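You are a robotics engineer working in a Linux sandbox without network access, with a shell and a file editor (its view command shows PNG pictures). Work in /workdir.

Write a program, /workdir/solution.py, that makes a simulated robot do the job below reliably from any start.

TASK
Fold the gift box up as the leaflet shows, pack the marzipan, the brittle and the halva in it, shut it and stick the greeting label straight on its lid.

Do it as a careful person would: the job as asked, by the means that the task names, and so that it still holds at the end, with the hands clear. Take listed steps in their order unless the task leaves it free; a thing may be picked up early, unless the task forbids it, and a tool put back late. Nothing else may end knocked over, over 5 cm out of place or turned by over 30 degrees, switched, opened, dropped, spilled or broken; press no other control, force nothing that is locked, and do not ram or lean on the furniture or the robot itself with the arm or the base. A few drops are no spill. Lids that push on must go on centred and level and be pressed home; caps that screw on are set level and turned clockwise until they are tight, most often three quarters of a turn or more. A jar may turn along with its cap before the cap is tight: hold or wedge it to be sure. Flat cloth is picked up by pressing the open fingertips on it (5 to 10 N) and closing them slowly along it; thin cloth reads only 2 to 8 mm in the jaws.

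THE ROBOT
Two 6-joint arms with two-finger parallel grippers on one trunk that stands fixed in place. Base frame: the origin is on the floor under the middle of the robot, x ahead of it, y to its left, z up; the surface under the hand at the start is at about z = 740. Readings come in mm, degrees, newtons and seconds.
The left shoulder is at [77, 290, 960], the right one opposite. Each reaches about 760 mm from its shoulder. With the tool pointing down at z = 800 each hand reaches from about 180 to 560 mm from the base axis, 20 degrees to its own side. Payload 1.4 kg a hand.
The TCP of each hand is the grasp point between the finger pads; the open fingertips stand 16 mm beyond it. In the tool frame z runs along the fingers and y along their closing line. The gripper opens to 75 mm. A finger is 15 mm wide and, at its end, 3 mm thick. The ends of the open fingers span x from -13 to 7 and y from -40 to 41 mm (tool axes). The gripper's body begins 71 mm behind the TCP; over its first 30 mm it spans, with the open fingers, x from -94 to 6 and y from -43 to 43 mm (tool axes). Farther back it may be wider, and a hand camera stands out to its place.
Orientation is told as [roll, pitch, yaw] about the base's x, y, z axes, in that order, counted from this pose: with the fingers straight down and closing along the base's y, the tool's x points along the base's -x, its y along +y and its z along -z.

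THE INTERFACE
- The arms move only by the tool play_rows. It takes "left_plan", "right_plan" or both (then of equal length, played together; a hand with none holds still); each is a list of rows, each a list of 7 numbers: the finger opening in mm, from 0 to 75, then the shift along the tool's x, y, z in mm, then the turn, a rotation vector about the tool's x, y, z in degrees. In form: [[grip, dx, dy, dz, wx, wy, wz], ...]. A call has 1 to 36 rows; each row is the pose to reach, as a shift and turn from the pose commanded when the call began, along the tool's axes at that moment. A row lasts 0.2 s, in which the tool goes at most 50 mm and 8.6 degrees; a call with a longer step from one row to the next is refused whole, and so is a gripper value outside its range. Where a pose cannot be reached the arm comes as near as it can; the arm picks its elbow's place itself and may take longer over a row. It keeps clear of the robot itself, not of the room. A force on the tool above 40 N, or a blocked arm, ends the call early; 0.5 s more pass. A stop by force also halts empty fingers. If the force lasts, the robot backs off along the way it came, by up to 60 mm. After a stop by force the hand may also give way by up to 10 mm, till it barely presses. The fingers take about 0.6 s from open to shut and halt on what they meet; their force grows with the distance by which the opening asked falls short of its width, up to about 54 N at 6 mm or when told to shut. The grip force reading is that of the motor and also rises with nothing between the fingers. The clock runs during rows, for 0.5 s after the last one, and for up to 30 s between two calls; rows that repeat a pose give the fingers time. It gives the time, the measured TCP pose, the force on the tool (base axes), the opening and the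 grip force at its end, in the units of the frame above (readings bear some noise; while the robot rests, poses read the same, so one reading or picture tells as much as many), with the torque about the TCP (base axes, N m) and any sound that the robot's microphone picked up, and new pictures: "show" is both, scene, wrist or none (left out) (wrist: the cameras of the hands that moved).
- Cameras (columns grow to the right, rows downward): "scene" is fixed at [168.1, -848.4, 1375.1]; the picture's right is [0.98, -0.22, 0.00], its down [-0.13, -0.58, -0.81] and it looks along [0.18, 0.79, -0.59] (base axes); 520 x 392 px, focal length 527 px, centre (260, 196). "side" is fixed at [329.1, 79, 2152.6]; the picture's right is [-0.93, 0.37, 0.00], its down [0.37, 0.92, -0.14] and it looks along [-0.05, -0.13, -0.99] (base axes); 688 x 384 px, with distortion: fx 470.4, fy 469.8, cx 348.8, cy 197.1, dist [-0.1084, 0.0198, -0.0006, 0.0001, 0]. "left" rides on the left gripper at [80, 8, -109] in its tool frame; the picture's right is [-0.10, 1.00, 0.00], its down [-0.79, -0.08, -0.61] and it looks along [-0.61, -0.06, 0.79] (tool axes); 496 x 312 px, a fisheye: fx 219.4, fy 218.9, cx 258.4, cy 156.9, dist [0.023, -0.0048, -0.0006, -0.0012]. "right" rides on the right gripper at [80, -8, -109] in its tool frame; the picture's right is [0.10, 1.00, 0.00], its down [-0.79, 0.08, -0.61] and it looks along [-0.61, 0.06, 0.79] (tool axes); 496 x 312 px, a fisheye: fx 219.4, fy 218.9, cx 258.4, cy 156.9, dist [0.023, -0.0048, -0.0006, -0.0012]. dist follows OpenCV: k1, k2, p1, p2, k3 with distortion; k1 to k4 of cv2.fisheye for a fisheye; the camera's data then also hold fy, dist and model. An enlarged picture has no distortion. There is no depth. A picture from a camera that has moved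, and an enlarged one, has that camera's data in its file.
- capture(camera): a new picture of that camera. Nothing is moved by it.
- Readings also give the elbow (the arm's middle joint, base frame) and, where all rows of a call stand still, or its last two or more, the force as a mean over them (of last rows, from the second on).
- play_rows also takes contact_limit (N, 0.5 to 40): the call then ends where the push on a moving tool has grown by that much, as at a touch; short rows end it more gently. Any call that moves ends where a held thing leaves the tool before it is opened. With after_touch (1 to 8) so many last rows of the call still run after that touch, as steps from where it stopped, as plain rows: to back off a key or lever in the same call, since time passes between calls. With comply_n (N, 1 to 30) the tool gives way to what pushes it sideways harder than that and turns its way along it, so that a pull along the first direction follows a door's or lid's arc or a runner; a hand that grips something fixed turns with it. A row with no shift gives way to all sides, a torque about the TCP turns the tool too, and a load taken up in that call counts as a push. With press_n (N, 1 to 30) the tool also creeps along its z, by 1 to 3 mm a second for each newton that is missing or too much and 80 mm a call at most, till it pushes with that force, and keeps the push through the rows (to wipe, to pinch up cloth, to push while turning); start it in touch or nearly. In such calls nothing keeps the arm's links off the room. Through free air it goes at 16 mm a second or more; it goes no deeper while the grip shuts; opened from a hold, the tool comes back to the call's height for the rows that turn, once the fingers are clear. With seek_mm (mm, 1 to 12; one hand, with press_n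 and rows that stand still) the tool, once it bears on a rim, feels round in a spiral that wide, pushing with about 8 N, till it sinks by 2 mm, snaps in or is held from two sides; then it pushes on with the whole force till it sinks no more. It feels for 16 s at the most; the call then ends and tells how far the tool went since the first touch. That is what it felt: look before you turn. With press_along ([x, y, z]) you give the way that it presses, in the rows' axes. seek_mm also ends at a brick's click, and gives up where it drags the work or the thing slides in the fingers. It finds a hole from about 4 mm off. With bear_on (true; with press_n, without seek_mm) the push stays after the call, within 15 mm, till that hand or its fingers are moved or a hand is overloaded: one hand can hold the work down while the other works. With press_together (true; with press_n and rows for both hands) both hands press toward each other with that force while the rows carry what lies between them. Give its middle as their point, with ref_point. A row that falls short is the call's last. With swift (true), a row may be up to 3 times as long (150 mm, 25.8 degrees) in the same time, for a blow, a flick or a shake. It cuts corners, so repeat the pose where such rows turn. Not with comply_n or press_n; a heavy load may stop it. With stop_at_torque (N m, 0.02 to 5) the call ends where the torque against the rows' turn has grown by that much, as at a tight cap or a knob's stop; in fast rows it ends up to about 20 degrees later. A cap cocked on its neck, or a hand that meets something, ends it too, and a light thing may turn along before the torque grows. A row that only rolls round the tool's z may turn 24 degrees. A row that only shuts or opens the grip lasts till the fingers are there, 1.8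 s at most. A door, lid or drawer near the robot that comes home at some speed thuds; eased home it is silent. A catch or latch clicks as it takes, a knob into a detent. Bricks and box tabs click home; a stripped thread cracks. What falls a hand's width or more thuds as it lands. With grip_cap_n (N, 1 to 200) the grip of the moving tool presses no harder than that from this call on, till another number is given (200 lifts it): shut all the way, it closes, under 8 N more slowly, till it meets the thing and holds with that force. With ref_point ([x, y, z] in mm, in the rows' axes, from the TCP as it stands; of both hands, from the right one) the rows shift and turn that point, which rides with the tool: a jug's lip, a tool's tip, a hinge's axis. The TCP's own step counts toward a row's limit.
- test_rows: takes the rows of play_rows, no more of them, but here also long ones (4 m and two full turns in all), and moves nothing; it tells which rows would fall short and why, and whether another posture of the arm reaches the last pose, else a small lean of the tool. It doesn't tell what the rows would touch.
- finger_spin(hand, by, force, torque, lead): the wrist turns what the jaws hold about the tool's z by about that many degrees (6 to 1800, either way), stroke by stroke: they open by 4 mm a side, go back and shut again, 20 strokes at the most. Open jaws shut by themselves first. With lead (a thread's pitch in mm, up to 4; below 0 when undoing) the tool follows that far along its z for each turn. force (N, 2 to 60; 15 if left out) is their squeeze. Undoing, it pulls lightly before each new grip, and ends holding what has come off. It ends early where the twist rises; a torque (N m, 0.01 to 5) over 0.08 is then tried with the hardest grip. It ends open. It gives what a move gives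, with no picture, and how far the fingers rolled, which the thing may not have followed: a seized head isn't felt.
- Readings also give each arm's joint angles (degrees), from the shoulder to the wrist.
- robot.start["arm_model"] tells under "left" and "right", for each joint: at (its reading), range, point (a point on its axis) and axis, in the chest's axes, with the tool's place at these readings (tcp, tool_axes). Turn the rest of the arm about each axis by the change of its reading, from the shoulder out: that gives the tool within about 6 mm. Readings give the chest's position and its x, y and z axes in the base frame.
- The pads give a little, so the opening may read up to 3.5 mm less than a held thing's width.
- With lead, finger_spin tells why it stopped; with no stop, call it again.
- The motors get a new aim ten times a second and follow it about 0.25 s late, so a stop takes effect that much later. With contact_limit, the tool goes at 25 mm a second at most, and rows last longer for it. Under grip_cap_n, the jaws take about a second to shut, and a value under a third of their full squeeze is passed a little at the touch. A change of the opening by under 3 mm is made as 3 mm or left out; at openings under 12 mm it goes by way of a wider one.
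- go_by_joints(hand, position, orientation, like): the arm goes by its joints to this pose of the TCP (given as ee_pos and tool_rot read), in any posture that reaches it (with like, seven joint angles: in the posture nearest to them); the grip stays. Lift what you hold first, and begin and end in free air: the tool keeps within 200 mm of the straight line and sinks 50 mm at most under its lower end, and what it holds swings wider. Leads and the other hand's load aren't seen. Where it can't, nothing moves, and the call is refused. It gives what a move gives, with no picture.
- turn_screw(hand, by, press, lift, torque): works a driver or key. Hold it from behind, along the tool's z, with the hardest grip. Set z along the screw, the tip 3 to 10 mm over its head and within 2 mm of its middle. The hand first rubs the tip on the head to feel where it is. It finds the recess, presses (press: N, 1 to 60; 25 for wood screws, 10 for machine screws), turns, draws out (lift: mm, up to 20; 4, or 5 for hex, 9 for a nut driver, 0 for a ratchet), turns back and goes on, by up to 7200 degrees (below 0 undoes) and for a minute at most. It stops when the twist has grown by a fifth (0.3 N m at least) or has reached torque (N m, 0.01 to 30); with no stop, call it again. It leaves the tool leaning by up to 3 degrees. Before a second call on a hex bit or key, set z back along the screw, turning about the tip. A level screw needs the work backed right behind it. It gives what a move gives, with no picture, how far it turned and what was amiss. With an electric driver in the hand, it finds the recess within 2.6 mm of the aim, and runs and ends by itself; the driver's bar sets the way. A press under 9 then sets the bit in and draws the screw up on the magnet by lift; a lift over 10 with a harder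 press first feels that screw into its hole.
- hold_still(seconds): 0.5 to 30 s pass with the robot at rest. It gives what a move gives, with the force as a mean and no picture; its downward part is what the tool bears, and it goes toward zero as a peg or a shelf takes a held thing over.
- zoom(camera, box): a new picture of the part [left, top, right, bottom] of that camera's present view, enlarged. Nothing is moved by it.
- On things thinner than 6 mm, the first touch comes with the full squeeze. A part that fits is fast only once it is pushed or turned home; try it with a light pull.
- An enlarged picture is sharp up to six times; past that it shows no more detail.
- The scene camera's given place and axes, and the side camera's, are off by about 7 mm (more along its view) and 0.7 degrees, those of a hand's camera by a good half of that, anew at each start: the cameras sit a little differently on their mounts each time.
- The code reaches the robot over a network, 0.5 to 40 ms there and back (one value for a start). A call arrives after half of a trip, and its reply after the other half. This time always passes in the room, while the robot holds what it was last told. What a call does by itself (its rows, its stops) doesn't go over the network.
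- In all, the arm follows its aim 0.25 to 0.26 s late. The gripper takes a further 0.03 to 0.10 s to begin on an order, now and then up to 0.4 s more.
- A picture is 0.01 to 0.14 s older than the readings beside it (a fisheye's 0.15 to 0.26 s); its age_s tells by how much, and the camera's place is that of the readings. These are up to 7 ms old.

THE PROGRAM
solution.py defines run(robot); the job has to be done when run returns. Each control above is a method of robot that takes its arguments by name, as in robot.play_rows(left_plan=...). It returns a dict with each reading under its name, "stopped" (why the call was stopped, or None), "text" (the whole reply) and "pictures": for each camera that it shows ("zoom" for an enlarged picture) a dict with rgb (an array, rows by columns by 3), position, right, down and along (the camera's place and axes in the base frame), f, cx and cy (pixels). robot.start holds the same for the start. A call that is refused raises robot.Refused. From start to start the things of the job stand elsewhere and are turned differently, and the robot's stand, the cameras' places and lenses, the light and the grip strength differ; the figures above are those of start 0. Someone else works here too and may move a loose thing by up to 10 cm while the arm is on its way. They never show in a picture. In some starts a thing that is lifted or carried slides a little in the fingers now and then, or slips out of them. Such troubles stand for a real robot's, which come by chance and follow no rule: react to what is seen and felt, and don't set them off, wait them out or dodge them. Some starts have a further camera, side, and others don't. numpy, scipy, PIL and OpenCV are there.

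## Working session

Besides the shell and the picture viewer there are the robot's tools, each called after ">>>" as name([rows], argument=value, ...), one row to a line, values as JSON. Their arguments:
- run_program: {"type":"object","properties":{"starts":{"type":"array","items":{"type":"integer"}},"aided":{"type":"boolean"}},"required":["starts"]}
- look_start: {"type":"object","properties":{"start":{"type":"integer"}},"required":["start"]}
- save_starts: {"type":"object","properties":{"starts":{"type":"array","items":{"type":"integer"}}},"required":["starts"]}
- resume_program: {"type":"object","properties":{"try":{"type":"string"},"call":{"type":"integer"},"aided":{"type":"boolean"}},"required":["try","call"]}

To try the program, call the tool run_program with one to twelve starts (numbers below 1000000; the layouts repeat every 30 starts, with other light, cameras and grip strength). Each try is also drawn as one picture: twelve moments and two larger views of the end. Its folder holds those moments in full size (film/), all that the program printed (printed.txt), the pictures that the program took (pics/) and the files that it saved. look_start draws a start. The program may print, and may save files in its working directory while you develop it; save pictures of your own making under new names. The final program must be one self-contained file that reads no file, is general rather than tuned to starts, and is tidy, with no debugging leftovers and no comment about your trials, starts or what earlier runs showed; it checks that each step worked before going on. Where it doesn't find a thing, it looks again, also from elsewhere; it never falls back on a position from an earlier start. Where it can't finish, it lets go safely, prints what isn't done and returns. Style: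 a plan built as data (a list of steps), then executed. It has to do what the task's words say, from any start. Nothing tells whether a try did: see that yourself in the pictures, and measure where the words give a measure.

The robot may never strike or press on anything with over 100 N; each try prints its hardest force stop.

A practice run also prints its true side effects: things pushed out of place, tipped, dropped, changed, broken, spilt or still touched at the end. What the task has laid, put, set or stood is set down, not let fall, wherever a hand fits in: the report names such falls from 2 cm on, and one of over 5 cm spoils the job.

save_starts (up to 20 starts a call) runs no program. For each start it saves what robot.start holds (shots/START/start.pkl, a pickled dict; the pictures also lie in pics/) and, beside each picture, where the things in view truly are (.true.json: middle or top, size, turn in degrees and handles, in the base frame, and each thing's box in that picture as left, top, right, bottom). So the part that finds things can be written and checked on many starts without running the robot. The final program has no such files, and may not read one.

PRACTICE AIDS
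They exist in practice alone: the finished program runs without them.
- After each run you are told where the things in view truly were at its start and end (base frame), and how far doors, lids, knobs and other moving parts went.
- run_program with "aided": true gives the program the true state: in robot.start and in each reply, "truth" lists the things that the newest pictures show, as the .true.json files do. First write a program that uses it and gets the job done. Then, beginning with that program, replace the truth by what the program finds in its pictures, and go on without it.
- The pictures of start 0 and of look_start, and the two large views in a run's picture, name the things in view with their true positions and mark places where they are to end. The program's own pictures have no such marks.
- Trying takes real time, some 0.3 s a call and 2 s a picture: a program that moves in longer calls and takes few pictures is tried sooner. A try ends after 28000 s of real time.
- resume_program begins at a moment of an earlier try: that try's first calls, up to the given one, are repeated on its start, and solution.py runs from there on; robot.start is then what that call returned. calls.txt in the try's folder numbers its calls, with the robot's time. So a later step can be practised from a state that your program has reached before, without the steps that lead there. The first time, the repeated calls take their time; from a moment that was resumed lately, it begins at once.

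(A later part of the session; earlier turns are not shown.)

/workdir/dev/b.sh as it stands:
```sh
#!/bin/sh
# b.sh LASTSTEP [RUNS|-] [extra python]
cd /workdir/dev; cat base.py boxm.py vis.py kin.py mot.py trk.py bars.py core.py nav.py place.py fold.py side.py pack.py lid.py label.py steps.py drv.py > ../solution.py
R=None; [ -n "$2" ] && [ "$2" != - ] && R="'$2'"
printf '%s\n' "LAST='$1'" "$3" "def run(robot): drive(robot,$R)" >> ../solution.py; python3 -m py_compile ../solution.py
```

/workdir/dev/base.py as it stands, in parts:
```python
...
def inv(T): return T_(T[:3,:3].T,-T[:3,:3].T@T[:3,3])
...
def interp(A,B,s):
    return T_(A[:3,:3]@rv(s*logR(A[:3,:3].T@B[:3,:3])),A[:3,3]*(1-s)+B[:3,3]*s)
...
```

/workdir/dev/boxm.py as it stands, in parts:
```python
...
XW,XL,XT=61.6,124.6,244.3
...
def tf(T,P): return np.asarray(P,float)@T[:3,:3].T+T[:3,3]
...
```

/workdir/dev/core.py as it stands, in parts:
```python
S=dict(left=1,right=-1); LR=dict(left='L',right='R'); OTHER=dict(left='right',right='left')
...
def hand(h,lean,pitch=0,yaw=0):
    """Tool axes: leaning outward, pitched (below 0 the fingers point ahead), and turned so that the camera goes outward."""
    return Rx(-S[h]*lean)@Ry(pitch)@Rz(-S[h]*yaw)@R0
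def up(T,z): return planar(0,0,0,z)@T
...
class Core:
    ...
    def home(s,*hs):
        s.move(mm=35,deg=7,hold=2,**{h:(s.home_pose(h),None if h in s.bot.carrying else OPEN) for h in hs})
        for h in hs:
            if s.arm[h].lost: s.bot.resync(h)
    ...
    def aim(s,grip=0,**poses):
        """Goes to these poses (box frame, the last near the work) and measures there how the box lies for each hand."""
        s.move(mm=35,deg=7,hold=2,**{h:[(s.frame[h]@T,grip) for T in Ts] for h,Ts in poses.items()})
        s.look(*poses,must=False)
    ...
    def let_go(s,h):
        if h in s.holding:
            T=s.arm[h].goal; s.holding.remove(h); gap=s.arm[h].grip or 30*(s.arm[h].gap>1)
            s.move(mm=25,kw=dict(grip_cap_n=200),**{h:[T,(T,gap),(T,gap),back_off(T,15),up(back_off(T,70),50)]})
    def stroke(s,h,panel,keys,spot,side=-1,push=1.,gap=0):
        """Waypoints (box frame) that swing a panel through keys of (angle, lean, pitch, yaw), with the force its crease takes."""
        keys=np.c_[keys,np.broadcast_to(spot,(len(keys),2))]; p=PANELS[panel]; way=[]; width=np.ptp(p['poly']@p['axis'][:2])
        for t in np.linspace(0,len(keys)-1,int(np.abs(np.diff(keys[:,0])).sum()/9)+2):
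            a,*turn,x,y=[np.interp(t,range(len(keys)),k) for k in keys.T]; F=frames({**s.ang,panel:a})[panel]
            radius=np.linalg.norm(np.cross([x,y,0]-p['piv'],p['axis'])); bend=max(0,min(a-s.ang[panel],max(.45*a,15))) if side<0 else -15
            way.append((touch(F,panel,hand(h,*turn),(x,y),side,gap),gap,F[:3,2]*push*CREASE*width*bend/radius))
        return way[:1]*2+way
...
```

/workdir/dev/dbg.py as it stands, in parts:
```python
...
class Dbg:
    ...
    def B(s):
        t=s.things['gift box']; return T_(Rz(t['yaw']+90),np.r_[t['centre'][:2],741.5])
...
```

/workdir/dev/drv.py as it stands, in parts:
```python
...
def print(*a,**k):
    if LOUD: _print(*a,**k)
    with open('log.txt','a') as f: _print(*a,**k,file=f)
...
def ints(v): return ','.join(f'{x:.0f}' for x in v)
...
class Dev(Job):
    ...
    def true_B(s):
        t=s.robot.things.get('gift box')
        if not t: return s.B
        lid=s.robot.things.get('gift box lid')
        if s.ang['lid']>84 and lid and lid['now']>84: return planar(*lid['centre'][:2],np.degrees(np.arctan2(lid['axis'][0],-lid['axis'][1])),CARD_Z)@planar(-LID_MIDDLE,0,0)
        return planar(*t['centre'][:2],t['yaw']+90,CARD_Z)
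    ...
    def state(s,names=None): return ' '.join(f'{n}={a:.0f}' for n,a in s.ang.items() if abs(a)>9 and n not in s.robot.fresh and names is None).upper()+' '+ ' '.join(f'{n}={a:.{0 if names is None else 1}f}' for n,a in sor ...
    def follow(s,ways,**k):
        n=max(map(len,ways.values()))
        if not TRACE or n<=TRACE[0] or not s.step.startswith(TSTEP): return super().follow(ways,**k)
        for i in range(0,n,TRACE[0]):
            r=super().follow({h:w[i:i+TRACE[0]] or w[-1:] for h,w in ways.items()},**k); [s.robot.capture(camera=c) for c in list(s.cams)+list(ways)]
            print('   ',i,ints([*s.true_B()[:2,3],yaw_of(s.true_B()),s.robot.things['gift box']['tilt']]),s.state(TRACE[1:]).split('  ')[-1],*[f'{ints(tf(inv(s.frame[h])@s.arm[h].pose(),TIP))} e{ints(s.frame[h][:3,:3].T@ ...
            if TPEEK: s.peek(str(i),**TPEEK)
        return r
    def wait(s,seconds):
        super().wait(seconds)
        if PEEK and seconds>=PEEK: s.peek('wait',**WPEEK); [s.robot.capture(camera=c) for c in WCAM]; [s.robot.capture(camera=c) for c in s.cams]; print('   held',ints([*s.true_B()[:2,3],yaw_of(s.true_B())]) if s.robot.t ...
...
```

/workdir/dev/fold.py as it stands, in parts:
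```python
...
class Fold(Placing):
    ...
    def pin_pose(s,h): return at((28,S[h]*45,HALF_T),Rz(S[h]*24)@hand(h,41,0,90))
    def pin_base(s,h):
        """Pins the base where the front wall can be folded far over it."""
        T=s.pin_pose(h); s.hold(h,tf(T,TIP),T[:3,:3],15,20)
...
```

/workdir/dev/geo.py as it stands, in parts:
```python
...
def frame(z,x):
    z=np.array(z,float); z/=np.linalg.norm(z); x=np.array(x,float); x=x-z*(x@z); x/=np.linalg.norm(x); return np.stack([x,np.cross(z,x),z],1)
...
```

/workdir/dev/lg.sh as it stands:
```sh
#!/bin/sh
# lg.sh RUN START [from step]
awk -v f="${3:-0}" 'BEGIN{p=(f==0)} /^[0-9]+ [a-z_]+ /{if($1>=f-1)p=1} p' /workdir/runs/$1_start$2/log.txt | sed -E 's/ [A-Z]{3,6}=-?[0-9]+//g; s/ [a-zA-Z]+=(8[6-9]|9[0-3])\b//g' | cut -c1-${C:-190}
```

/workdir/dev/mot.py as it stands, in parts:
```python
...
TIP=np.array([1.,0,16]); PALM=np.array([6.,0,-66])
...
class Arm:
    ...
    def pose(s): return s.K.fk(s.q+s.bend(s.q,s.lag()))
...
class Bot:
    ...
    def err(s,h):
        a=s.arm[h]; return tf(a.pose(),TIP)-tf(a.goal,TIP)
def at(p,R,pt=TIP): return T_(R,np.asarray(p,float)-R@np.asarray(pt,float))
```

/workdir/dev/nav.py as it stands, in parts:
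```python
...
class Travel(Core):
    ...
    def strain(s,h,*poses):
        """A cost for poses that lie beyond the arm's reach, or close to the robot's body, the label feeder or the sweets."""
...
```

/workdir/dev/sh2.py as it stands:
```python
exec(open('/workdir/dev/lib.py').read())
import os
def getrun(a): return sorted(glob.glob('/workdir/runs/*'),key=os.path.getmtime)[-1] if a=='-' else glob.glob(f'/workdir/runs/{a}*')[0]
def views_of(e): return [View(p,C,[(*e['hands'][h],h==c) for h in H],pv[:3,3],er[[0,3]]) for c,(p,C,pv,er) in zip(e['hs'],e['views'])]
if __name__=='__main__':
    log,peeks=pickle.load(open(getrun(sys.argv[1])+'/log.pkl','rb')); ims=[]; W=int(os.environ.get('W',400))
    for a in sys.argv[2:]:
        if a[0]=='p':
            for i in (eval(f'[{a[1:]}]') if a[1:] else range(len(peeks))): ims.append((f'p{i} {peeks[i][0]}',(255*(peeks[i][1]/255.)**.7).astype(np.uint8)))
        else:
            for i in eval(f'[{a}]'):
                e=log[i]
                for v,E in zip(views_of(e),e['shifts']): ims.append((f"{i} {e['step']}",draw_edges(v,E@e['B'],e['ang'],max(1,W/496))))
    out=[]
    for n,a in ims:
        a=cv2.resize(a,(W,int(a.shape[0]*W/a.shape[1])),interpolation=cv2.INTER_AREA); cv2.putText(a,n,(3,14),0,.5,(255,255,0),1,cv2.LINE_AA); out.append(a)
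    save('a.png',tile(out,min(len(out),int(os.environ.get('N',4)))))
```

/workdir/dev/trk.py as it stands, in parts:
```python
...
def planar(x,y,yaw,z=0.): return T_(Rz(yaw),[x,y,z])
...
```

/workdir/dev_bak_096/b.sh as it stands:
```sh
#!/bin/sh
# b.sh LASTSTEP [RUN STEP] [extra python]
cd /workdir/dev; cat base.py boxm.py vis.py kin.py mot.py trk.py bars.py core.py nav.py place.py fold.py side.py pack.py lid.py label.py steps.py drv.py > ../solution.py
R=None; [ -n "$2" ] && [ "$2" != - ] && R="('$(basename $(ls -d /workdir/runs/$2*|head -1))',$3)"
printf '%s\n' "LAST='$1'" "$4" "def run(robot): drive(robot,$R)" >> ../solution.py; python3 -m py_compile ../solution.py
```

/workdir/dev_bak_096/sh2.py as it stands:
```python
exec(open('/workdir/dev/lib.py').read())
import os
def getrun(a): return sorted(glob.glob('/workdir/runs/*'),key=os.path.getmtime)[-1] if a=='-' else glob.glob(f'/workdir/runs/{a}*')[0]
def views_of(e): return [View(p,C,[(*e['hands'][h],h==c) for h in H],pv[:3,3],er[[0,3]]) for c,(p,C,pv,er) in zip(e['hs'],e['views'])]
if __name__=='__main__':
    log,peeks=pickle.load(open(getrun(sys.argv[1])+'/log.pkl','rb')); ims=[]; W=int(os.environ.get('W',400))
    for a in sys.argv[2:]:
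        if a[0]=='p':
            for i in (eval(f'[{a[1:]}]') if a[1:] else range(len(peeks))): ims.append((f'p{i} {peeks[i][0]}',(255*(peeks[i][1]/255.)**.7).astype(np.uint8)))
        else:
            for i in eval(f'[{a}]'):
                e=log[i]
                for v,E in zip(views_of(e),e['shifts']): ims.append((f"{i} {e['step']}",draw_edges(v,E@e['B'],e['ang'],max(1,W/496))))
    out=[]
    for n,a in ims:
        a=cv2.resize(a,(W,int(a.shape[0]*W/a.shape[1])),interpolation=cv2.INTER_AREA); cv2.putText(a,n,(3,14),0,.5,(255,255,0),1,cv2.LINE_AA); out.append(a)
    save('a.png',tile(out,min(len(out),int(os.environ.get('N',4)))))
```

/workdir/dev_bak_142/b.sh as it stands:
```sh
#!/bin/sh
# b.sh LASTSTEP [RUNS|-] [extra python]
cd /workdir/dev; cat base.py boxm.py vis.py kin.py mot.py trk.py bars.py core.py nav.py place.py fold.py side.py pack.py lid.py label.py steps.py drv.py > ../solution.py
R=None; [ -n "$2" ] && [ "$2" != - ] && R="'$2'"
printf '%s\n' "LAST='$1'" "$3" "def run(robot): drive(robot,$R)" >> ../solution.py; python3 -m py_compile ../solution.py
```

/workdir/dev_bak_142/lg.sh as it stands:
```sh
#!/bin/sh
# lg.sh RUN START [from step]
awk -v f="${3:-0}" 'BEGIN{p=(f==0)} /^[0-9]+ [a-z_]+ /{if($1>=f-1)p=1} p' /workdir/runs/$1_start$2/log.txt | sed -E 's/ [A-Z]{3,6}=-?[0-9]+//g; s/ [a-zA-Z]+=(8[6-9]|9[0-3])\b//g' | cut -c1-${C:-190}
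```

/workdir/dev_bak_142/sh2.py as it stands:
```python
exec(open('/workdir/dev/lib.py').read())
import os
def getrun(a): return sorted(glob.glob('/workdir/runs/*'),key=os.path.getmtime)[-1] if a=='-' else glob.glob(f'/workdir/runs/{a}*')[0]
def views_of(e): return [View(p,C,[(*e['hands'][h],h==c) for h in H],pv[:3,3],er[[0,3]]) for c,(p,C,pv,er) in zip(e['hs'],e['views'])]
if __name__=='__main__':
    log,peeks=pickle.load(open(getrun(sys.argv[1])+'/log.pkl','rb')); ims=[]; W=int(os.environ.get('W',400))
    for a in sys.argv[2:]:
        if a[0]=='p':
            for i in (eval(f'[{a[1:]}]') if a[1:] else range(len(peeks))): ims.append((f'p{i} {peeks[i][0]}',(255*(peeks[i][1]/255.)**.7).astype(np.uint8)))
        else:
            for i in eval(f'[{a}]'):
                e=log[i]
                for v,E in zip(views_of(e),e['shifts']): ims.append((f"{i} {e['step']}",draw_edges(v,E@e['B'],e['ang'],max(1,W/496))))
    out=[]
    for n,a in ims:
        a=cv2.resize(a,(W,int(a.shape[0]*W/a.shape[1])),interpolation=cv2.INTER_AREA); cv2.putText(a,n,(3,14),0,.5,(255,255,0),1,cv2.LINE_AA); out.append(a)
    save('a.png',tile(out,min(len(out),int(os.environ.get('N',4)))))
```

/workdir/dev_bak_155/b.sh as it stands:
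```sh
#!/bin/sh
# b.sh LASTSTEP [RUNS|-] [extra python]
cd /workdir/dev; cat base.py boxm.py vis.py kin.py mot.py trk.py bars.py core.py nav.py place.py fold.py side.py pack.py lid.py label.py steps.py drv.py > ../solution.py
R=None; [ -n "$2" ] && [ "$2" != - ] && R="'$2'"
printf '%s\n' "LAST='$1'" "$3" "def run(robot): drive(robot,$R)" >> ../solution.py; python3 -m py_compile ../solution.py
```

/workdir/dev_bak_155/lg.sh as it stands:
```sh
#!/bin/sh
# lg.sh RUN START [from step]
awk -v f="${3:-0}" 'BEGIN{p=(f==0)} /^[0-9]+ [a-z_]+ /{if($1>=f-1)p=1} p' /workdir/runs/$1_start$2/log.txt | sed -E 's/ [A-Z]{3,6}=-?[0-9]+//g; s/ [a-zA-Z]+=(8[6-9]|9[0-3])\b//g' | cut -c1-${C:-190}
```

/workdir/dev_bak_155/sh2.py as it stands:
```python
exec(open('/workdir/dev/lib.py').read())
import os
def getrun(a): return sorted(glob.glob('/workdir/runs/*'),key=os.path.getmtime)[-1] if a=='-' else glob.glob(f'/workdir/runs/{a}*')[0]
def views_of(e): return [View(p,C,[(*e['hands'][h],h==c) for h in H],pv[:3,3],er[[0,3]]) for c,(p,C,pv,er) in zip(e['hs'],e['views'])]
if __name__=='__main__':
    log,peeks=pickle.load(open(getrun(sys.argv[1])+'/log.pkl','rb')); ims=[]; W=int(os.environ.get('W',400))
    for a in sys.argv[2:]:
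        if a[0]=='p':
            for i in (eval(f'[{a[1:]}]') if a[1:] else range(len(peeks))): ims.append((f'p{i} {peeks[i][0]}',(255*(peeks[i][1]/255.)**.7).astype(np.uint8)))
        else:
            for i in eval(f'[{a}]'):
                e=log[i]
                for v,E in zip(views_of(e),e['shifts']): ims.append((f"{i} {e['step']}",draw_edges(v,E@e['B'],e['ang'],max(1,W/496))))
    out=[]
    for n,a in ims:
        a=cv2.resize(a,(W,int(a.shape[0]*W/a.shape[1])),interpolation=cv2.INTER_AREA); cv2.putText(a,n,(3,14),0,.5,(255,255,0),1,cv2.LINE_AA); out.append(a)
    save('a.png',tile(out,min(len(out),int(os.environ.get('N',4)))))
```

>>> resume_program(try="155_start17", call=250, aided=true)

```text
start 17: the program ran to its end; ended at 585 s after 28 calls; force stops 0; side effects: eid box right side is still touched; eid box right inner is still touched; eid box left side is still touched; eid box left inner is still touched; picture: runs/159_start17/film.png
truly, at the start (base frame, mm): gift box middle [317.0, 89.0, 741.0], turned -98.0 degrees; marzipan middle [505.0, 296.0, 757.0], turned 37.0 degrees; gift box inside top [321.0, 88.0, 743.0], turned -98.0 degrees; brittle middle [451.0, 358.0, 756.0], turned 41.0 degrees; halva middle [397.0, 420.0, 757.0], turned 45.0 degrees; greeting label middle [489.0, -292.0, 815.0], turned -121.0 degrees; gift box right outer wall middle [299.0, -40.0, 741.0], turned to 0.0 degrees (shut 90.0, open 0.0); gift box right wall top middle [294.0, -75.0, 741.0], turned to 0.0 degrees (shut 90.0, open 0.0); gift box left wall top middle [341.0, 252.0, 741.0], turned to 0.0 degrees (shut 90.0, open 0.0); gift box right front ear middle [209.0, -19.0, 741.0], turned to -0.0 degrees (shut 90.0, open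 0.0); gift box left inner wall middle [346.0, 286.0, 741.0], turned to 0.0 degrees (shut 90.0, open 0.0); gift box left front ear middle [244.0, 223.0, 741.0], turned to -0.0 degrees (shut 90.0, open 0.0); gift box left outer wall middle [336.0, 217.0, 741.0], turned to 0.0 degrees (shut 90.0, open 0.0); gift box right inner wall middle [289.0, -109.0, 741.0], turned to 0.0 degrees (shut 90.0, open 0.0); gift box right back ear middle [391.0, -46.0, 741.0], turned to 0.0 degrees (shut 90.0, open 0.0); gift box front wall middle [226.0, 102.0, 741.0], turned to 0.0 degrees (shut 90.0, open 0.0)
truly, at the end (base frame, mm): gift box middle [373.0, -5.0, 742.0], turned -92.0 degrees; marzipan middle [505.0, 296.0, 757.0], turned 37.0 degrees; gift box inside top [377.0, -5.0, 743.0], turned -92.0 degrees; brittle middle [451.0, 358.0, 756.0], turned 41.0 degrees; halva middle [398.0, 420.0, 757.0], turned 45.0 degrees; greeting label middle [489.0, -292.0, 815.0], turned -121.0 degrees; gift box left inner wall middle [377.0, 81.0, 777.0], turned to 99.9 degrees (shut 90.0, open 0.0); gift box left outer wall middle [377.0, 94.0, 773.0], turned to 89.1 degrees (shut 90.0, open 0.0); gift box right inner wall middle [370.0, -97.0, 775.0], turned to 103.0 degrees (shut 90.0, open 0.0); gift box right outer wall middle [369.0, -103.0, 773.0], turned to 90.1 degrees (shut 90.0, open 0.0); gift box right front ear middle [335.0, -99.0, 772.0], turned to 89.7 degrees (shut 90.0, open 0.0); gift box right wall top middle [370.0, -100.0, 805.0], turned to 77.3 degrees (shut 90.0, open 0.0); gift box left wall top middle [377.0, 91.0, 806.0], turned to 67.5 degrees (shut 90.0, open 0.0); gift box left back ear middle [414.0, 89.0, 774.0], turned to 89.4 degrees (shut 90.0, open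 0.0); gift box left front ear middle [342.0, 92.0, 772.0], turned to 89.5 degrees (shut 90.0, open 0.0); gift box right back ear middle [407.0, -101.0, 774.0], turned to 89.7 degrees (shut 90.0, open 0.0)
truly, parts that move: gift box right outer wall turns from 90 (shut) to 0 (open) degrees: 0 at the start, 0 to 90.3 on the way, 90.1 at the end; gift box right wall top turns from 90 (shut) to 0 (open) degrees: 0 at the start, 0 to 77.3 on the way, 77.3 at the end; gift box left wall top turns from 90 (shut) to 0 (open) degrees: 0 at the start, 0 to 70.6 on the way, 67.5 at the end; gift box right front ear turns from 90 (shut) to 0 (open) degrees: -0 at the start, -0 to 89.8 on the way, 89.7 at the end; gift box left inner wall turns from 90 (shut) to 0 (open) degrees: 0 at the start, 0 to 112 on the way, 99.9 at the end; gift box left front ear turns from 90 (shut) to 0 (open) degrees: -0 at the start, -0 to 89.9 on the way, 89.5 at the end; gift box left outer wall turns from 90 (shut) to 0 (open) degrees: 0 at the start, 0 to 90.3 on the way, 89.1 at the end; gift box right inner wall turns from 90 (shut) to 0 (open) degrees: 0 at the start, 0 to 103 on the way, 103 at the end
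END 27recover 278 ['26lock_side@275']
```

>>> resume_program(try="155_start17", call=203, aided=true)

```text
start 17: the program ran to its end; ended at 492 s after 31 calls; force stops 0; side effects: none; picture: runs/160_start17/film.png
truly, at the start (base frame, mm): gift box middle [317.0, 89.0, 741.0], turned -98.0 degrees; marzipan middle [505.0, 296.0, 757.0], turned 37.0 degrees; gift box inside top [321.0, 88.0, 743.0], turned -98.0 degrees; brittle middle [451.0, 358.0, 756.0], turned 41.0 degrees; halva middle [397.0, 420.0, 757.0], turned 45.0 degrees; greeting label middle [489.0, -292.0, 815.0], turned -121.0 degrees; gift box right outer wall middle [299.0, -40.0, 741.0], turned to 0.0 degrees (shut 90.0, open 0.0); gift box right wall top middle [294.0, -75.0, 741.0], turned to 0.0 degrees (shut 90.0, open 0.0); gift box left wall top middle [341.0, 252.0, 741.0], turned to 0.0 degrees (shut 90.0, open 0.0); gift box right front ear middle [209.0, -19.0, 741.0], turned to -0.0 degrees (shut 90.0, open 0.0); gift box left inner wall middle [346.0, 286.0, 741.0], turned to 0.0 degrees (shut 90.0, open 0.0); gift box left front ear middle [244.0, 223.0, 741.0], turned to -0.0 degrees (shut 90.0, open 0.0); gift box left outer wall middle [336.0, 217.0, 741.0], turned to 0.0 degrees (shut 90.0, open 0.0); gift box right inner wall middle [289.0, -109.0, 741.0], turned to 0.0 degrees (shut 90.0, open 0.0); gift box right back ear middle [391.0, -46.0, 741.0], turned to 0.0 degrees (shut 90.0, open 0.0); gift box front wall middle [226.0, 102.0, 741.0], turned to 0.0 degrees (shut 90.0, open 0.0)
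truly, at the end (base frame, mm): gift box middle [377.0, -30.0, 741.0], turned -96.0 degrees; marzipan middle [505.0, 296.0, 757.0], turned 37.0 degrees; gift box inside top [381.0, -31.0, 743.0], turned -96.0 degrees; brittle middle [451.0, 358.0, 756.0], turned 41.0 degrees; halva middle [398.0, 420.0, 757.0], turned 45.0 degrees; greeting label middle [489.0, -292.0, 815.0], turned -121.0 degrees; gift box left lid wing middle [449.0, 73.0, 865.0], turned to -0.5 degrees (shut 90.0, open 0.0); gift box right lid wing middle [424.0, -147.0, 865.0], turned to 0.1 degrees (shut 90.0, open 0.0); gift box right wall top middle [367.0, -125.0, 805.0], turned to 79.3 degrees (shut 90.0, open 0.0); gift box right front ear middle [332.0, -121.0, 773.0], turned to 89.5 degrees (shut 90.0, open 0.0); gift box right outer wall middle [366.0, -128.0, 773.0], turned to 89.7 degrees (shut 90.0, open 0.0); gift box left front ear middle [353.0, 71.0, 773.0], turned to 83.0 degrees (shut 90.0, open 0.0); gift box right inner wall middle [367.0, -121.0, 775.0], turned to 99.9 degrees (shut 90.0, open 0.0); gift box tuck flap middle [435.0, -37.0, 952.0], turned to 0.0 degrees (shut 90.0, open 0.0); gift box left back ear middle [421.0, 62.0, 771.0], turned to 86.2 degrees (shut 90.0, open 0.0); gift box left wall top middle [396.0, 133.0, 742.0], turned to 0.9 degrees (shut 90.0, open 0.0)
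truly, parts that move: gift box right outer wall turns from 90 (shut) to 0 (open) degrees: 0 at the start, -0.2 to 90.4 on the way, 89.7 at the end; gift box right wall top turns from 90 (shut) to 0 (open) degrees: 0 at the start, 0 to 83.1 on the way, 79.3 at the end; gift box left wall top turns from 90 (shut) to 0 (open) degrees: 0 at the start, 0 to 1.2 on the way, 0.9 at the end; gift box right front ear turns from 90 (shut) to 0 (open) degrees: -0 at the start, -24.3 to 147.6 on the way, 89.5 at the end; gift box left inner wall turns from 90 (shut) to 0 (open) degrees: 0 at the start, 0 to 1.3 on the way, 0.7 at the end; gift box left front ear turns from 90 (shut) to 0 (open) degrees: -0 at the start, -25.7 to 142 on the way, 83 at the end; gift box left outer wall turns from 90 (shut) to 0 (open) degrees: 0 at the start, 0 to 0.8 on the way, 0.4 at the end; gift box right inner wall turns from 90 (shut) to 0 (open) degrees: 0 at the start, 0 to 111.5 on the way, 99.9 at the end
END 19lock_side 234 []
```

>>> resume_program(try="155_start4", call=241, aided=true)

```text
start 4: the program ran to its end; ended at 534 s after 45 calls; force stops 1, the hardest at 40 N; side effects: eid box left back ear is still touched; eid box right side is still touched; eid box right inner is still touched; picture: runs/161_start4/film.png
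truly, at the start (base frame, mm): gift box middle [397.0, -82.0, 741.0], turned -120.0 degrees; marzipan middle [347.0, 191.0, 757.0], turned -75.0 degrees; gift box inside top [401.0, -84.0, 743.0], turned -120.0 degrees; brittle middle [425.0, 217.0, 756.0], turned -71.0 degrees; halva middle [503.0, 244.0, 757.0], turned -67.0 degrees; greeting label middle [511.0, -388.0, 815.0], turned -97.0 degrees; sweets board middle [425.0, 217.0, 744.0], turned -71.0 degrees; gift box left front ear middle [380.0, 70.0, 741.0], turned to -0.0 degrees (shut 90.0, open 0.0); gift box left inner wall middle [498.0, 90.0, 741.0], turned to 0.0 degrees (shut 90.0, open 0.0); gift box left wall top middle [480.0, 60.0, 741.0], turned to 0.0 degrees (shut 90.0, open 0.0); gift box left outer wall middle [463.0, 30.0, 741.0], turned to 0.0 degrees (shut 90.0, open 0.0); gift box front wall middle [317.0, -35.0, 741.0], turned to 0.0 degrees (shut 90.0, open 0.0); gift box right inner wall middle [297.0, -254.0, 741.0], turned to 0.0 degrees (shut 90.0, open 0.0); gift box left back ear middle [538.0, -23.0, 741.0], turned to 0.0 degrees (shut 90.0, open 0.0); gift box right wall top middle [314.0, -224.0, 741.0], turned to 0.0 degrees (shut 90.0, open 0.0); label feeder middle [551.0, -392.0, 777.0], turned -97.0 degrees
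truly, at the end (base frame, mm): gift box middle [402.0, -153.0, 743.0], turned -97.0 degrees; marzipan middle [347.0, 191.0, 757.0], turned -75.0 degrees; gift box inside top [406.0, -154.0, 744.0], turned -97.0 degrees; brittle middle [425.0, 217.0, 756.0], turned -71.0 degrees; halva middle [503.0, 244.0, 757.0], turned -67.0 degrees; greeting label middle [511.0, -388.0, 815.0], turned -97.0 degrees; gift box right inner wall middle [392.0, -238.0, 780.0], turned to 115.5 degrees (shut 90.0, open 0.0); gift box right outer wall middle [390.0, -251.0, 775.0], turned to 89.7 degrees (shut 90.0, open 0.0); gift box left back ear middle [448.0, -60.0, 771.0], turned to 83.2 degrees (shut 90.0, open 0.0); gift box right wall top middle [391.0, -248.0, 809.0], turned to 51.2 degrees (shut 90.0, open 0.0); gift box left front ear middle [377.0, -51.0, 776.0], turned to 83.9 degrees (shut 90.0, open 0.0); gift box left outer wall middle [419.0, -24.0, 742.0], turned to 0.5 degrees (shut 90.0, open 0.0); gift box left wall top middle [423.0, 10.0, 742.0], turned to 0.6 degrees (shut 90.0, open 0.0); gift box left lid wing middle [477.0, -50.0, 865.0], turned to -1.0 degrees (shut 90.0, open 0.0); gift box front wall middle [338.0, -145.0, 774.0], turned to 82.7 degrees (shut 90.0, open 0.0); gift box back wall middle [463.0, -161.0, 774.0], turned to 91.3 degrees (shut 90.0, open 0.0)
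truly, parts that move: gift box left front ear turns from 90 (shut) to 0 (open) degrees: -0 at the start, -0 to 84.1 on the way, 83.9 at the end; gift box left inner wall turns from 90 (shut) to 0 (open) degrees: 0 at the start, 0 to 0.1 on the way, 0.1 at the end; gift box left wall top turns from 90 (shut) to 0 (open) degrees: 0 at the start, 0 to 0.6 on the way, 0.6 at the end; gift box left outer wall turns from 90 (shut) to 0 (open) degrees: 0 at the start, 0 to 0.8 on the way, 0.5 at the end; gift box front wall turns from 90 (shut) to 0 (open) degrees: 0 at the start, 0 to 85.9 on the way, 82.7 at the end; gift box right inner wall turns from 90 (shut) to 0 (open) degrees: 0 at the start, -0.3 to 122.9 on the way, 115.5 at the end; gift box left back ear turns from 90 (shut) to 0 (open) degrees: 0 at the start, 0 to 90.2 on the way, 83.2 at the end; gift box right wall top turns from 90 (shut) to 0 (open) degrees: 0 at the start, 0 to 61.4 on the way, 51.2 at the end
END 23recover 286 ['22lock_side@283']
```

```bash
cd /workdir; for r in 159 160 161; do sed -E 's/ -?[0-9]+,-?[0-9]+,74,-?[0-9]+,0//' runs/${r}_*/log.txt | cut -c1-190 | head -16; done
```

```text
   mv 254 372,-4,-2 l:14,91,21 e-8,-4,-3 F0,-0,5 F0,-1,7  front=88.7 innerL=104.2 innerR=103.0 outerL=89.6 outerR=90.0 topL=70.6 topR=77.3
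   mv 258 372,-5,-2 l:17,93,21 e-5,-2,-3 F-1,-4,6 F0,-0,6  front=88.7 innerL=112.0 innerR=103.0 outerL=90.2 outerR=90.1 topL=68.0 topR=77.3
   mv 262 372,-5,-2 l:17,94,20 e-5,-1,6 F-11,3,23 F2,-1,5  front=88.7 innerL=112.0 innerR=103.0 outerL=90.3 outerR=90.1 topL=68.0 topR=77.3
   press 8 -11,3,23 -5,-1,6 [44.2  7.9]
   mv 266 373,-5,-2 l:18,94,20 e-4,-1,6 F-16,6,27 F1,-0,6  front=88.7 innerL=111.7 innerR=103.0 outerL=90.3 outerR=90.1 topL=68.3 topR=77.3
   press 13 -16,6,27 -4,-1,6 [51.7  9.1]
   mv 270 373,-5,-2 l:17,96,16 e-5,1,2 F-16,4,30 F0,-1,6  front=88.7 innerL=111.4 innerR=103.0 outerL=90.3 outerR=90.1 topL=68.6 topR=77.3
   press 18 -16,4,30 -5,1,2 [62.3 10.8]
   mv 275 373,-5,-2 l:21,88,23 e-1,-7,-1 F-2,-0,-5 F-0,-1,7  back=84.1 front=88.7 innerL=99.9 innerR=103.0 outerL=89.1 outerR=90.1 topL=67.5 topR=77.3
roll the left side over the ears: the tabs did not click
   mv 207 377,-31,-6 r:20,-93,23 e-2,2,-1 F-4,3,11 F2,-1,4  back=90.9 innerR=107.0 outerL=0.4 outerR=89.7 topL=0.9 topR=69.5
   mv 211 377,-31,-6 r:20,-94,22 e-1,1,-2 F-5,3,10 F-0,1,-0  back=90.9 innerR=109.2 outerL=0.4 outerR=89.9 topL=0.9 topR=69.3
   HEARD 212 click, click
   mv 215 377,-31,-6 r:21,-95,11 e-1,0,-3 F-3,2,10 F-2,1,11  back=91.0 innerR=100.6 outerL=0.4 outerR=90.4 topL=0.9 topR=79.7
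   press 8 -2,1,11 -1,0,-3 [37.1  5.8]
   mv 220 377,-30,-7 r:22,-94,24 e0,1,-0 F-5,3,11 F-0,-1,-4  innerR=99.9 outerL=0.4 outerR=89.6 topL=0.9 topR=79.3
   mv 224 377,-30,-7 r:-5,-89,111 e6,5,1 F-4,3,10 F-0,1,-3  innerR=99.9 outerL=0.4 outerR=89.7 topL=0.9 topR=79.3
   mv 228 377,-30,-6 l:-13,93,140 e6,-6,5 F0,2,-2 F-0,1,-4  front=87.9 innerR=99.9 outerR=89.7 topR=79.3
   mv 232 377,-30,-6 l:-28,160,179 e-2,-0,-1 r:-25,-164,182 e-2,0,-3 F-8,2,-3 F-6,-0,-3  innerR=99.9 outerR=89.7 topL=0.9 topR=79.3
19 lock_side right @ 234 377,-30,-6,0 FRONT=90 BACK=91 EARBR=90 earBL=86 earFL=83 earFR=90 innerR=100 outerR=90 topR=79
   mv 245 397,-154,-7 r:18,-95,21 e-4,1,-3 F1,-1,5 F1,-1,6  front=82.0 innerL=0.1 innerR=120.5 outerL=0.3 outerR=90.4 topL=0.6 topR=54.6
   mv 249 397,-153,-7 r:17,-96,21 e-5,1,-3 F1,-1,5 F-1,-2,5  back=90.6 front=82.1 innerR=120.5 outerL=0.3 outerR=90.4 topL=0.6 topR=58.2
   mv 253 397,-152,-7 r:21,-95,10 e-1,0,-4 F0,-2,6 F-0,-1,8  back=90.6 front=82.3 innerR=119.6 outerL=0.3 outerR=90.4 topL=0.6 topR=59.5
   press 8 -0,-1,8 -1,0,-4 [19.8  7.1]
   mv 257 397,-152,-7 r:19,-95,9 e-2,1,-5 F1,-1,5 F-0,-2,0  back=90.6 front=82.4 innerR=119.4 outerL=0.3 outerR=90.4 topL=0.6 topR=60.1
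   press 13 -0,-2,0 -2,1,-5 [12.9  6.9]
   mv 261 397,-152,-7 r:19,-95,8 e-3,1,-6 F1,-1,6 F1,-2,2  back=90.7 front=82.5 innerR=119.2 outerL=0.3 outerR=90.4 topL=0.6 topR=60.4
   press 18 1,-2,2 -3,1,-6 [24.   8.5]
   mv 265 397,-152,-7 r:19,-96,8 e-3,0,-6 F2,0,5 F0,-0,6  back=90.7 front=82.5 innerR=119.0 outerL=0.3 outerR=90.4 topL=0.6 topR=60.6
   press 23 0,-0,6 -3,0,-6 [34.5 10.1]
   mv 269 397,-152,-8 r:18,-96,7 e-4,-0,-7 F2,-2,5 F-1,0,12  back=90.7 front=82.6 innerR=118.7 outerL=0.3 outerR=90.4 topL=0.6 topR=60.9
   press 28 -1,0,12 -4,-0,-7 [47.7 12.5]
   mv 273 397,-152,-7 r:16,-96,6 e-6,0,-8 F2,-1,4 F-2,-2,16  back=90.7 front=82.6 innerR=118.2 outerL=0.3 outerR=90.4 topL=0.6 topR=61.4
   press 33 -2,-2,16 -6,0,-8 [57.  14.8]
   mv 277 397,-152,-8 r:14,-97,7 e-8,0,-7 F0,2,4 F2,-1,23  back=90.7 front=82.6 innerR=118.9 outerL=0.3 outerR=90.4 topL=0.6 topR=60.7
   press 38 2,-1,23 -8,0,-7 [76.7 17. ]
```

```bash
cd /workdir; grep -hE "^[0-9]+ (lock_side|hold_side_wall|lift_side left|roll_side)" runs/{09[0-9],1[0-5][0-9]}_*/log.txt | sed -E 's/ [A-Z]{3,6}=-?[0-9]+//g; s/ (ear|wing|outer|lid|tuck)[A-Z]*=-?[0-9]+//g; s/^[0-9]+ //; s/@ [0-9]+ [-0-9,]+//' | grep "back=\|front=" | sort | uniq -c | sort -k2,3 -s | cut -c1-130 | head -70
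```

```text
      1 hold_side_wall right  back=84 front=87 innerL=64 innerR=103 topR=78
      1 hold_side_wall right  back=84 front=89 innerL=10 innerR=104 topL=11 topR=77
      1 hold_side_wall right  back=84 front=89 innerL=64 innerR=103 topR=77
      1 hold_side_wall right  back=84 front=89 innerR=103 topR=77
      1 hold_side_wall right  back=88 front=88 innerL=13 innerR=94 topR=87
      1 hold_side_wall right  back=88 front=88 innerL=16 innerR=94 topR=87
      1 hold_side_wall right  back=88 front=88 innerL=16 innerR=96 topR=85
      1 hold_side_wall right  back=88 front=88 innerL=25 innerR=99 topR=82
      1 hold_side_wall right  back=88 front=88 innerL=29 innerR=100 topR=80
      1 hold_side_wall right  back=88 front=88 innerL=6 innerR=100 topR=80
      1 hold_side_wall right  back=88 front=88 innerR=100 topR=80
      2 hold_side_wall right  back=88 front=88 innerR=92 topR=88
      1 hold_side_wall right  back=88 front=88 innerR=93 topR=88
      1 hold_side_wall right  back=88 front=88 innerR=95 topR=86
      1 hold_side_wall right  back=88 front=88 innerR=99 topL=37 topR=81
      1 hold_side_wall right  back=88 front=88 innerR=99 topR=82
      1 hold_side_wall right  back=90 front=88 innerR=99 topR=81
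      1 hold_side_wall right  back=90 front=90 innerL=18 innerR=101 topR=79
      1 hold_side_wall right  back=91 front=90 innerR=101 topR=80
      1 hold_side_wall right  front=88 innerL=6 innerR=93 topL=34 topR=88
      1 hold_side_wall right  front=88 innerR=93 topL=33 topR=88
      1 hold_side_wall right  front=88 innerR=95 topL=18 topR=85
      1 lift_side left  back=84 front=89 innerL=10 innerR=104 topL=11 topR=77
      1 lift_side left  back=88 front=88 innerL=13 innerR=94 topR=87
      1 lift_side left  back=88 front=88 innerL=25 innerR=99 topR=82
      1 lift_side left  back=88 front=88 innerL=31 innerR=99 topR=82
      1 lift_side left  back=88 front=88 innerL=4 innerR=93 topL=38 topR=88
      1 lift_side left  back=88 front=88 innerR=100 topL=36 topR=81
      1 lift_side left  back=88 front=88 innerR=93 topL=35 topR=88
      1 lift_side left  back=88 front=88 innerR=99 topL=37 topR=81
      1 lift_side left  front=88 innerL=11 innerR=100 topL=29 topR=80
      1 lift_side left  front=88 innerL=6 innerR=93 topL=34 topR=88
      1 lift_side left  front=88 innerR=93 topL=33 topR=88
      1 lift_side left  front=88 innerR=95 topL=18 topR=85
      1 roll_side left  front=88 innerL=107 innerR=100 topL=73 topR=81
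      1 roll_side left  front=88 innerL=109 innerR=95 topL=71 topR=85
      1 roll_side left  front=88 innerL=110 innerR=101 topL=71 topR=80
```

```bash
cd /workdir; C=220 dev/lg.sh 155 5 | sed -n '5,40p' | cut -c1-200; dev/b.sh crease_front 155 'MAXT=0; PEEK=5; WPEEK=dict(size=140,at=(-20,0,30)); TSTEP=("9","10","11"); TRACE=(2,"front","earFL","earFR")'
```

```text
   found marzipan=0.73 brittle=1.00 halva=0.00 label=0.80
   found marzipan=0.73 brittle=1.00 halva=0.83 label=0.80
    marz 12,-1,-2    brit 10,-4,-1    halv 8,-7,-1    gree 1,-6,-0
2 find_things @ 32 242,-21,-2,0  
3 drag_blank @ 35 242,-21,-2,0  
4 prise_back_ears @ 44 246,-22,0,0  earBL=18 earBR=17
   to 390,-10,-10
5 raise_back @ 52 386,-2,-10,0 earBL=57 earBR=56
to left
6 crease_back @ 68 394,-10,-10,0 earBL=12
to right -5
   hold 2.6 -1.1 -3,2,21
   hold 3.3 -1.8 -5,4,22
7 lift_front @ 89 396,-11,-9,0 back=78 earBL=12 front=22
to right
8 raise_front @ 96 399,-13,-8,0 back=77 earBL=12 front=51
9 flatten_front_ears @ 103 399,-13,-8,0  back=77 earBL=12 front=42
to right
10 crease_front @ 112 400,-14,-8,0 earBL=12 earBR=6 earFR=6
   hold 3.0 -0.7 -5,4,19
11 crease_ear right F @ 124 400,-14,-8,0 back=76 earBL=12 front=68
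   hold 3.7 -1.1 -1,1,18
12 crease_ear right B @ 136 400,-14,-8,0 back=70 earBL=12 front=68
   hold 0.3 -0.9 -2,-1,20
13 crease_ear left F @ 150 400,-14,-8,0 back=70 earBR=83 front=70
   hold 0.5 -1.2 -2,-2,20
14 crease_ear left B @ 162 400,-14,-8,0 back=68 earBR=83 front=70
   to 392,30,-20
lift the right side flap: the front wall is not in the jaws
  look#30 lr 1249 0.84 d6,-3,-1 outerR=83(0)(1)
16 recover @ 178 423,-29,-12,0 earBR=83
17 lift_front @ 178 423,-29,-12,0 earBR=83
18 raise_front @ 178 423,-29,-12,0 earBR=83
  look#31 r 115 0.57 d9,2,-1 outerR=81(0)(1)
   hold -0.0 -2.1 -5,-2,23
  look#32 l 408 0.95 d7,-5,-1 earBR=82(65)(0)
```

>>> resume_program(try="155_start5", call=103, aided=true)

```text
start 5: the program ran to its end; ended at 257 s after 62 calls; force stops 0; side effects: none; picture: runs/162_start5/film.png
truly, at the start (base frame, mm): gift box middle [242.0, -21.0, 741.0], turned -92.0 degrees; marzipan middle [218.0, 426.0, 757.0], turned -143.0 degrees; gift box inside top [246.0, -21.0, 743.0], turned -92.0 degrees; brittle middle [271.0, 364.0, 756.0], turned -139.0 degrees; halva middle [324.0, 302.0, 757.0], turned -135.0 degrees; greeting label middle [380.0, -342.0, 815.0], turned -79.0 degrees; gift box back wall middle [336.0, -24.0, 741.0], turned to -0.0 degrees (shut 90.0, open 0.0); gift box right outer wall middle [239.0, -151.0, 741.0], turned to 0.0 degrees (shut 90.0, open 0.0); gift box front wall middle [150.0, -18.0, 741.0], turned to 0.0 degrees (shut 90.0, open 0.0); gift box right back ear middle [330.0, -146.0, 741.0], turned to 0.0 degrees (shut 90.0, open 0.0); gift box left outer wall middle [246.0, 109.0, 741.0], turned to 0.0 degrees (shut 90.0, open 0.0); gift box right wall top middle [238.0,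 -186.0, 741.0], turned to 0.0 degrees (shut 90.0, open 0.0); gift box left back ear middle [338.0, 99.0, 741.0], turned to 0.0 degrees (shut 90.0, open 0.0); gift box right front ear middle [147.0, -141.0, 741.0], turned to -0.0 degrees (shut 90.0, open 0.0); sweets board middle [271.0, 364.0, 744.0], turned -139.0 degrees; gift box lid middle [427.0, -27.0, 741.0], turned to -0.0 degrees (shut 90.0, open 0.0)
truly, at the end (base frame, mm): gift box middle [400.0, -14.0, 741.0], turned -98.0 degrees; marzipan middle [218.0, 426.0, 757.0], turned -143.0 degrees; gift box inside top [404.0, -15.0, 743.0], turned -98.0 degrees; brittle middle [271.0, 364.0, 756.0], turned -139.0 degrees; halva middle [324.0, 302.0, 757.0], turned -135.0 degrees; greeting label middle [380.0, -342.0, 815.0], turned -79.0 degrees; gift box left lid wing middle [505.0, 83.0, 862.0], turned to -1.1 degrees (shut 90.0, open 0.0); gift box right lid wing middle [475.0, -136.0, 862.0], turned to -1.2 degrees (shut 90.0, open 0.0); gift box right front ear middle [316.0, -126.0, 771.0], turned to 6.3 degrees (shut 90.0, open 0.0); gift box left front ear middle [348.0, 117.0, 771.0], turned to 0.7 degrees (shut 90.0, open 0.0); gift box left back ear middle [479.0, 98.0, 772.0], turned to 11.6 degrees (shut 90.0, open 0.0); gift box right back ear middle [448.0, -144.0, 772.0], turned to 6.3 degrees (shut 90.0, open 0.0); gift box left wall top middle [422.0, 149.0, 742.0], turned to 0.4 degrees (shut 90.0, open 0.0); gift box right wall top middle [377.0, -177.0, 742.0], turned to 1.0 degrees (shut 90.0, open 0.0); gift box left inner wall middle [427.0, 183.0, 742.0], turned to 0.2 degrees (shut 90.0, open 0.0); gift box left outer wall middle [418.0, 115.0, 742.0], turned to 0.1 degrees (shut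 90.0, open 0.0)
truly, parts that move: gift box back wall turns from 90 (shut) to 0 (open) degrees: -0 at the start, -0 to 137.5 on the way, 76.5 at the end; gift box right outer wall turns from 90 (shut) to 0 (open) degrees: 0 at the start, -1.2 to 1.6 on the way, 0 at the end; gift box front wall turns from 90 (shut) to 0 (open) degrees: 0 at the start, 0 to 125.8 on the way, 74.2 at the end; gift box right back ear turns from 90 (shut) to 0 (open) degrees: 0 at the start, 0 to 58.7 on the way, 6.3 at the end; gift box left outer wall turns from 90 (shut) to 0 (open) degrees: 0 at the start, -0.1 to 3.4 on the way, 0.1 at the end; gift box right wall top turns from 90 (shut) to 0 (open) degrees: 0 at the start, 0 to 1 on the way, 1 at the end; gift box left back ear turns from 90 (shut) to 0 (open) degrees: 0 at the start, -4.7 to 57.5 on the way, 11.6 at the end; gift box right front ear turns from 90 (shut) to 0 (open) degrees: -0 at the start, -4.1 to 57.3 on the way, 6.3 at the end
END 10crease_front 165 []
```

```bash
cd /workdir; cut -c1-170 runs/162_start5/log.txt; W=640 N=2 python3 dev/sh2.py 162 p
```

```text
to right
    0 399,-13,-8,0  earFL=1.0 earFR=6.0 front=42.1 -124,-47,24 e-1,-3,-2 F-4,4,21 F1,-0,3
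    2 399,-13,-8,0  earFL=1.0 earFR=6.0 front=42.1 -109,-44,26 e-0,-0,-1 F-5,4,21 F-3,-3,3
    4 399,-14,-8,0  earFL=1.0 earFR=6.0 front=56.4 -96,-41,40 e4,3,2 F-5,4,20 F-0,-1,-5
    6 399,-14,-8,0  earFL=1.0 earFR=6.1 front=79.6 -73,-43,53 e4,1,1 F-5,3,21 F-3,1,-4
    8 399,-14,-8,0  earFL=1.0 earFR=6.2 front=94.9 -58,-44,53 e6,-0,2 F-4,4,22 F1,5,-2
    10 399,-14,-8,0  earFL=1.0 earFR=6.1 front=106.5 -46,-43,49 e6,1,3 F-4,3,21 F-3,2,5
    12 399,-14,-8,0  earFL=1.0 earFR=5.3 front=116.4 -37,-42,46 e6,2,3 F-4,4,22 F-6,-0,4
    14 399,-14,-8,0  earFL=0.8 earFR=1.4 front=122.6 -35,-40,39 e-4,4,5 F-4,4,23 F-10,-3,10
    16 399,-14,-8,0  earFL=0.7 earFR=1.0 front=125.5 -34,-38,35 e-9,6,6 F-2,4,20 F-10,-3,13
   held 400,-14,-8  back=76 earBL=12 earBR=6 front=126 e-2,3,-2 e-7,7,6
    0 400,-14,-8,0  earFL=0.7 earFR=1.6 front=121.0 -37,-42,39 e-0,2,-0 F-2,3,19 F2,2,-0
    2 400,-14,-8,0  earFL=0.7 earFR=6.2 front=89.0 -64,-45,43 e-7,-1,-5 F-3,3,21 F1,1,-4
    4 400,-14,-8,0  earFL=0.7 earFR=6.2 front=74.2 -102,-42,51 e4,3,1 F-4,3,21 F0,-2,-3
    6 400,-14,-8,0  earFL=0.7 earFR=6.2 front=74.2 -99,-86,120 e1,4,0 F-3,3,21 F-2,-0,-3
10 crease_front @ 165 400,-14,-8,0 FRONT=75 BACK=76 earBL=12 earBR=6 earFR=6
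```

View /workdir/v/a.png

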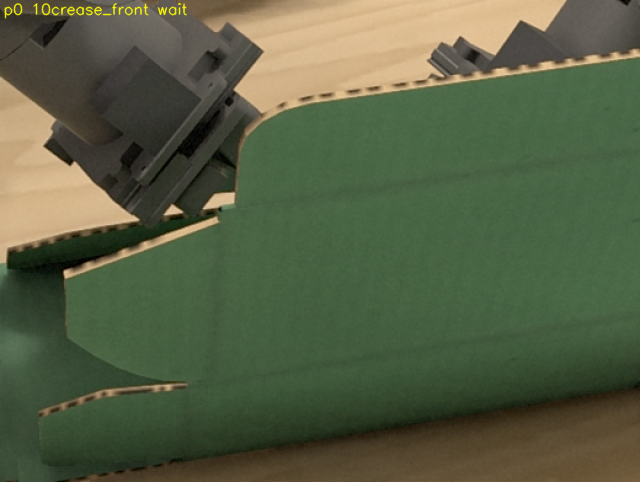

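```bash
cd /workdir; cat > /tmp/x.py <<'E'
FRONT_KEYS=np.transpose([(15,14,-20,90,52),(45,14,-26,90,53),(78,16,-26,90,54),(100,30,-20,76,48),(118,38,-15,50,46),(146,40,-15,22,46),(156,40,-15,22,46)])
def push_front(s,top):
    top=156
    def cost(h): return s.strain(h,s.B@at((-130,S[h]*26,5),hand(h,14,-20,90)))+s.strain(OTHER[h],s.B@s.pin_pose(OTHER[h]))+25*(h in s.holding)
    h=min(H,key=cost); o=OTHER[h]; start=s.ang['front']; print('to',h)
    if s.holding!={o}: s.let_go(h); s.home(h); s.pin_base(o)
    keys=np.array([[np.interp(a,FRONT_KEYS[0],row) for row in FRONT_KEYS] for a in (start,*[a for a in FRONT_KEYS[0] if start+8<a<=top])])
    way=s.stroke(h,'front',keys[:,:4],[(-XW-r,S[h]*(44 if top>100 else 27)) for r in keys[:,4]]); way=[(up(T,max(0,5-tf(T,TIP)[2])),0,force*(1+1.5/(np.linalg.norm(force)+.1))) for T,_,force in way]
    ready=planar(-14,0,0)@way[0][0]; s.aim(**{h:[up(ready,90),up(ready,30)]})
    s.follow({h:[(ready,0)]*2+way[:-7]},mm=8)
    def tell():
        [s.robot.capture(camera=c) for c in list(s.cams)+[o]]; p=tf(inv(s.frame[h])@s.arm[h].pose(),TIP)
        print('   ',ints([*s.true_B()[:2,3],s.robot.things['gift box']['tilt']]),s.state(('front','earFL','earFR','outerL','outerR')).split('  ')[-1],ints(p),'ang',ints([180-np.degrees(np.arctan2(p[2],p[0]+XW))]),'e',ints(s.bot.err(h)),'F',ints(s.bot.r[h+'_wrist_force']))
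    for w in way[-7:]: s.follow({h:[w]},mm=8); tell()
    for k in (1.6,2.2,2.8,3.4): s.follow({h:[(*way[-1][:2],way[-1][2]*k)]},hold=3); tell()
    s.wait(8); tell()
    back=[w[:2] for w in way[::-2] if tf(w[0],TIP)[0]>-85]; leave=[((-106,45,50),20),((-115,55,75),20),((-100,90,120),20)]
    s.follow({h:back+[(at(np.multiply(p,[1,S[h],1]),hand(h,lean,-16,85)),0) for p,lean in leave]},mm=18); tell()
Dev.push_front=push_front
E
dev/b.sh crease_front 155 "MAXT=0; PEEK=0
$(cat /tmp/x.py)"; grep -h "flatten_front_ears @" runs/155_start{1,17,3,4}/log.txt | cut -c1-150
```

```text
9 flatten_front_ears @ 109 430,17,3,0  back=75 earBR=12 front=38
9 flatten_front_ears @ 107 402,38,8,0  back=74 earBR=14 front=42
9 flatten_front_ears @ 106 413,-77,5,0  back=78 earBL=14 front=42
11 flatten_front_ears @ 135 441,-107,-6,0  back=74 earBL=14 front=40
```

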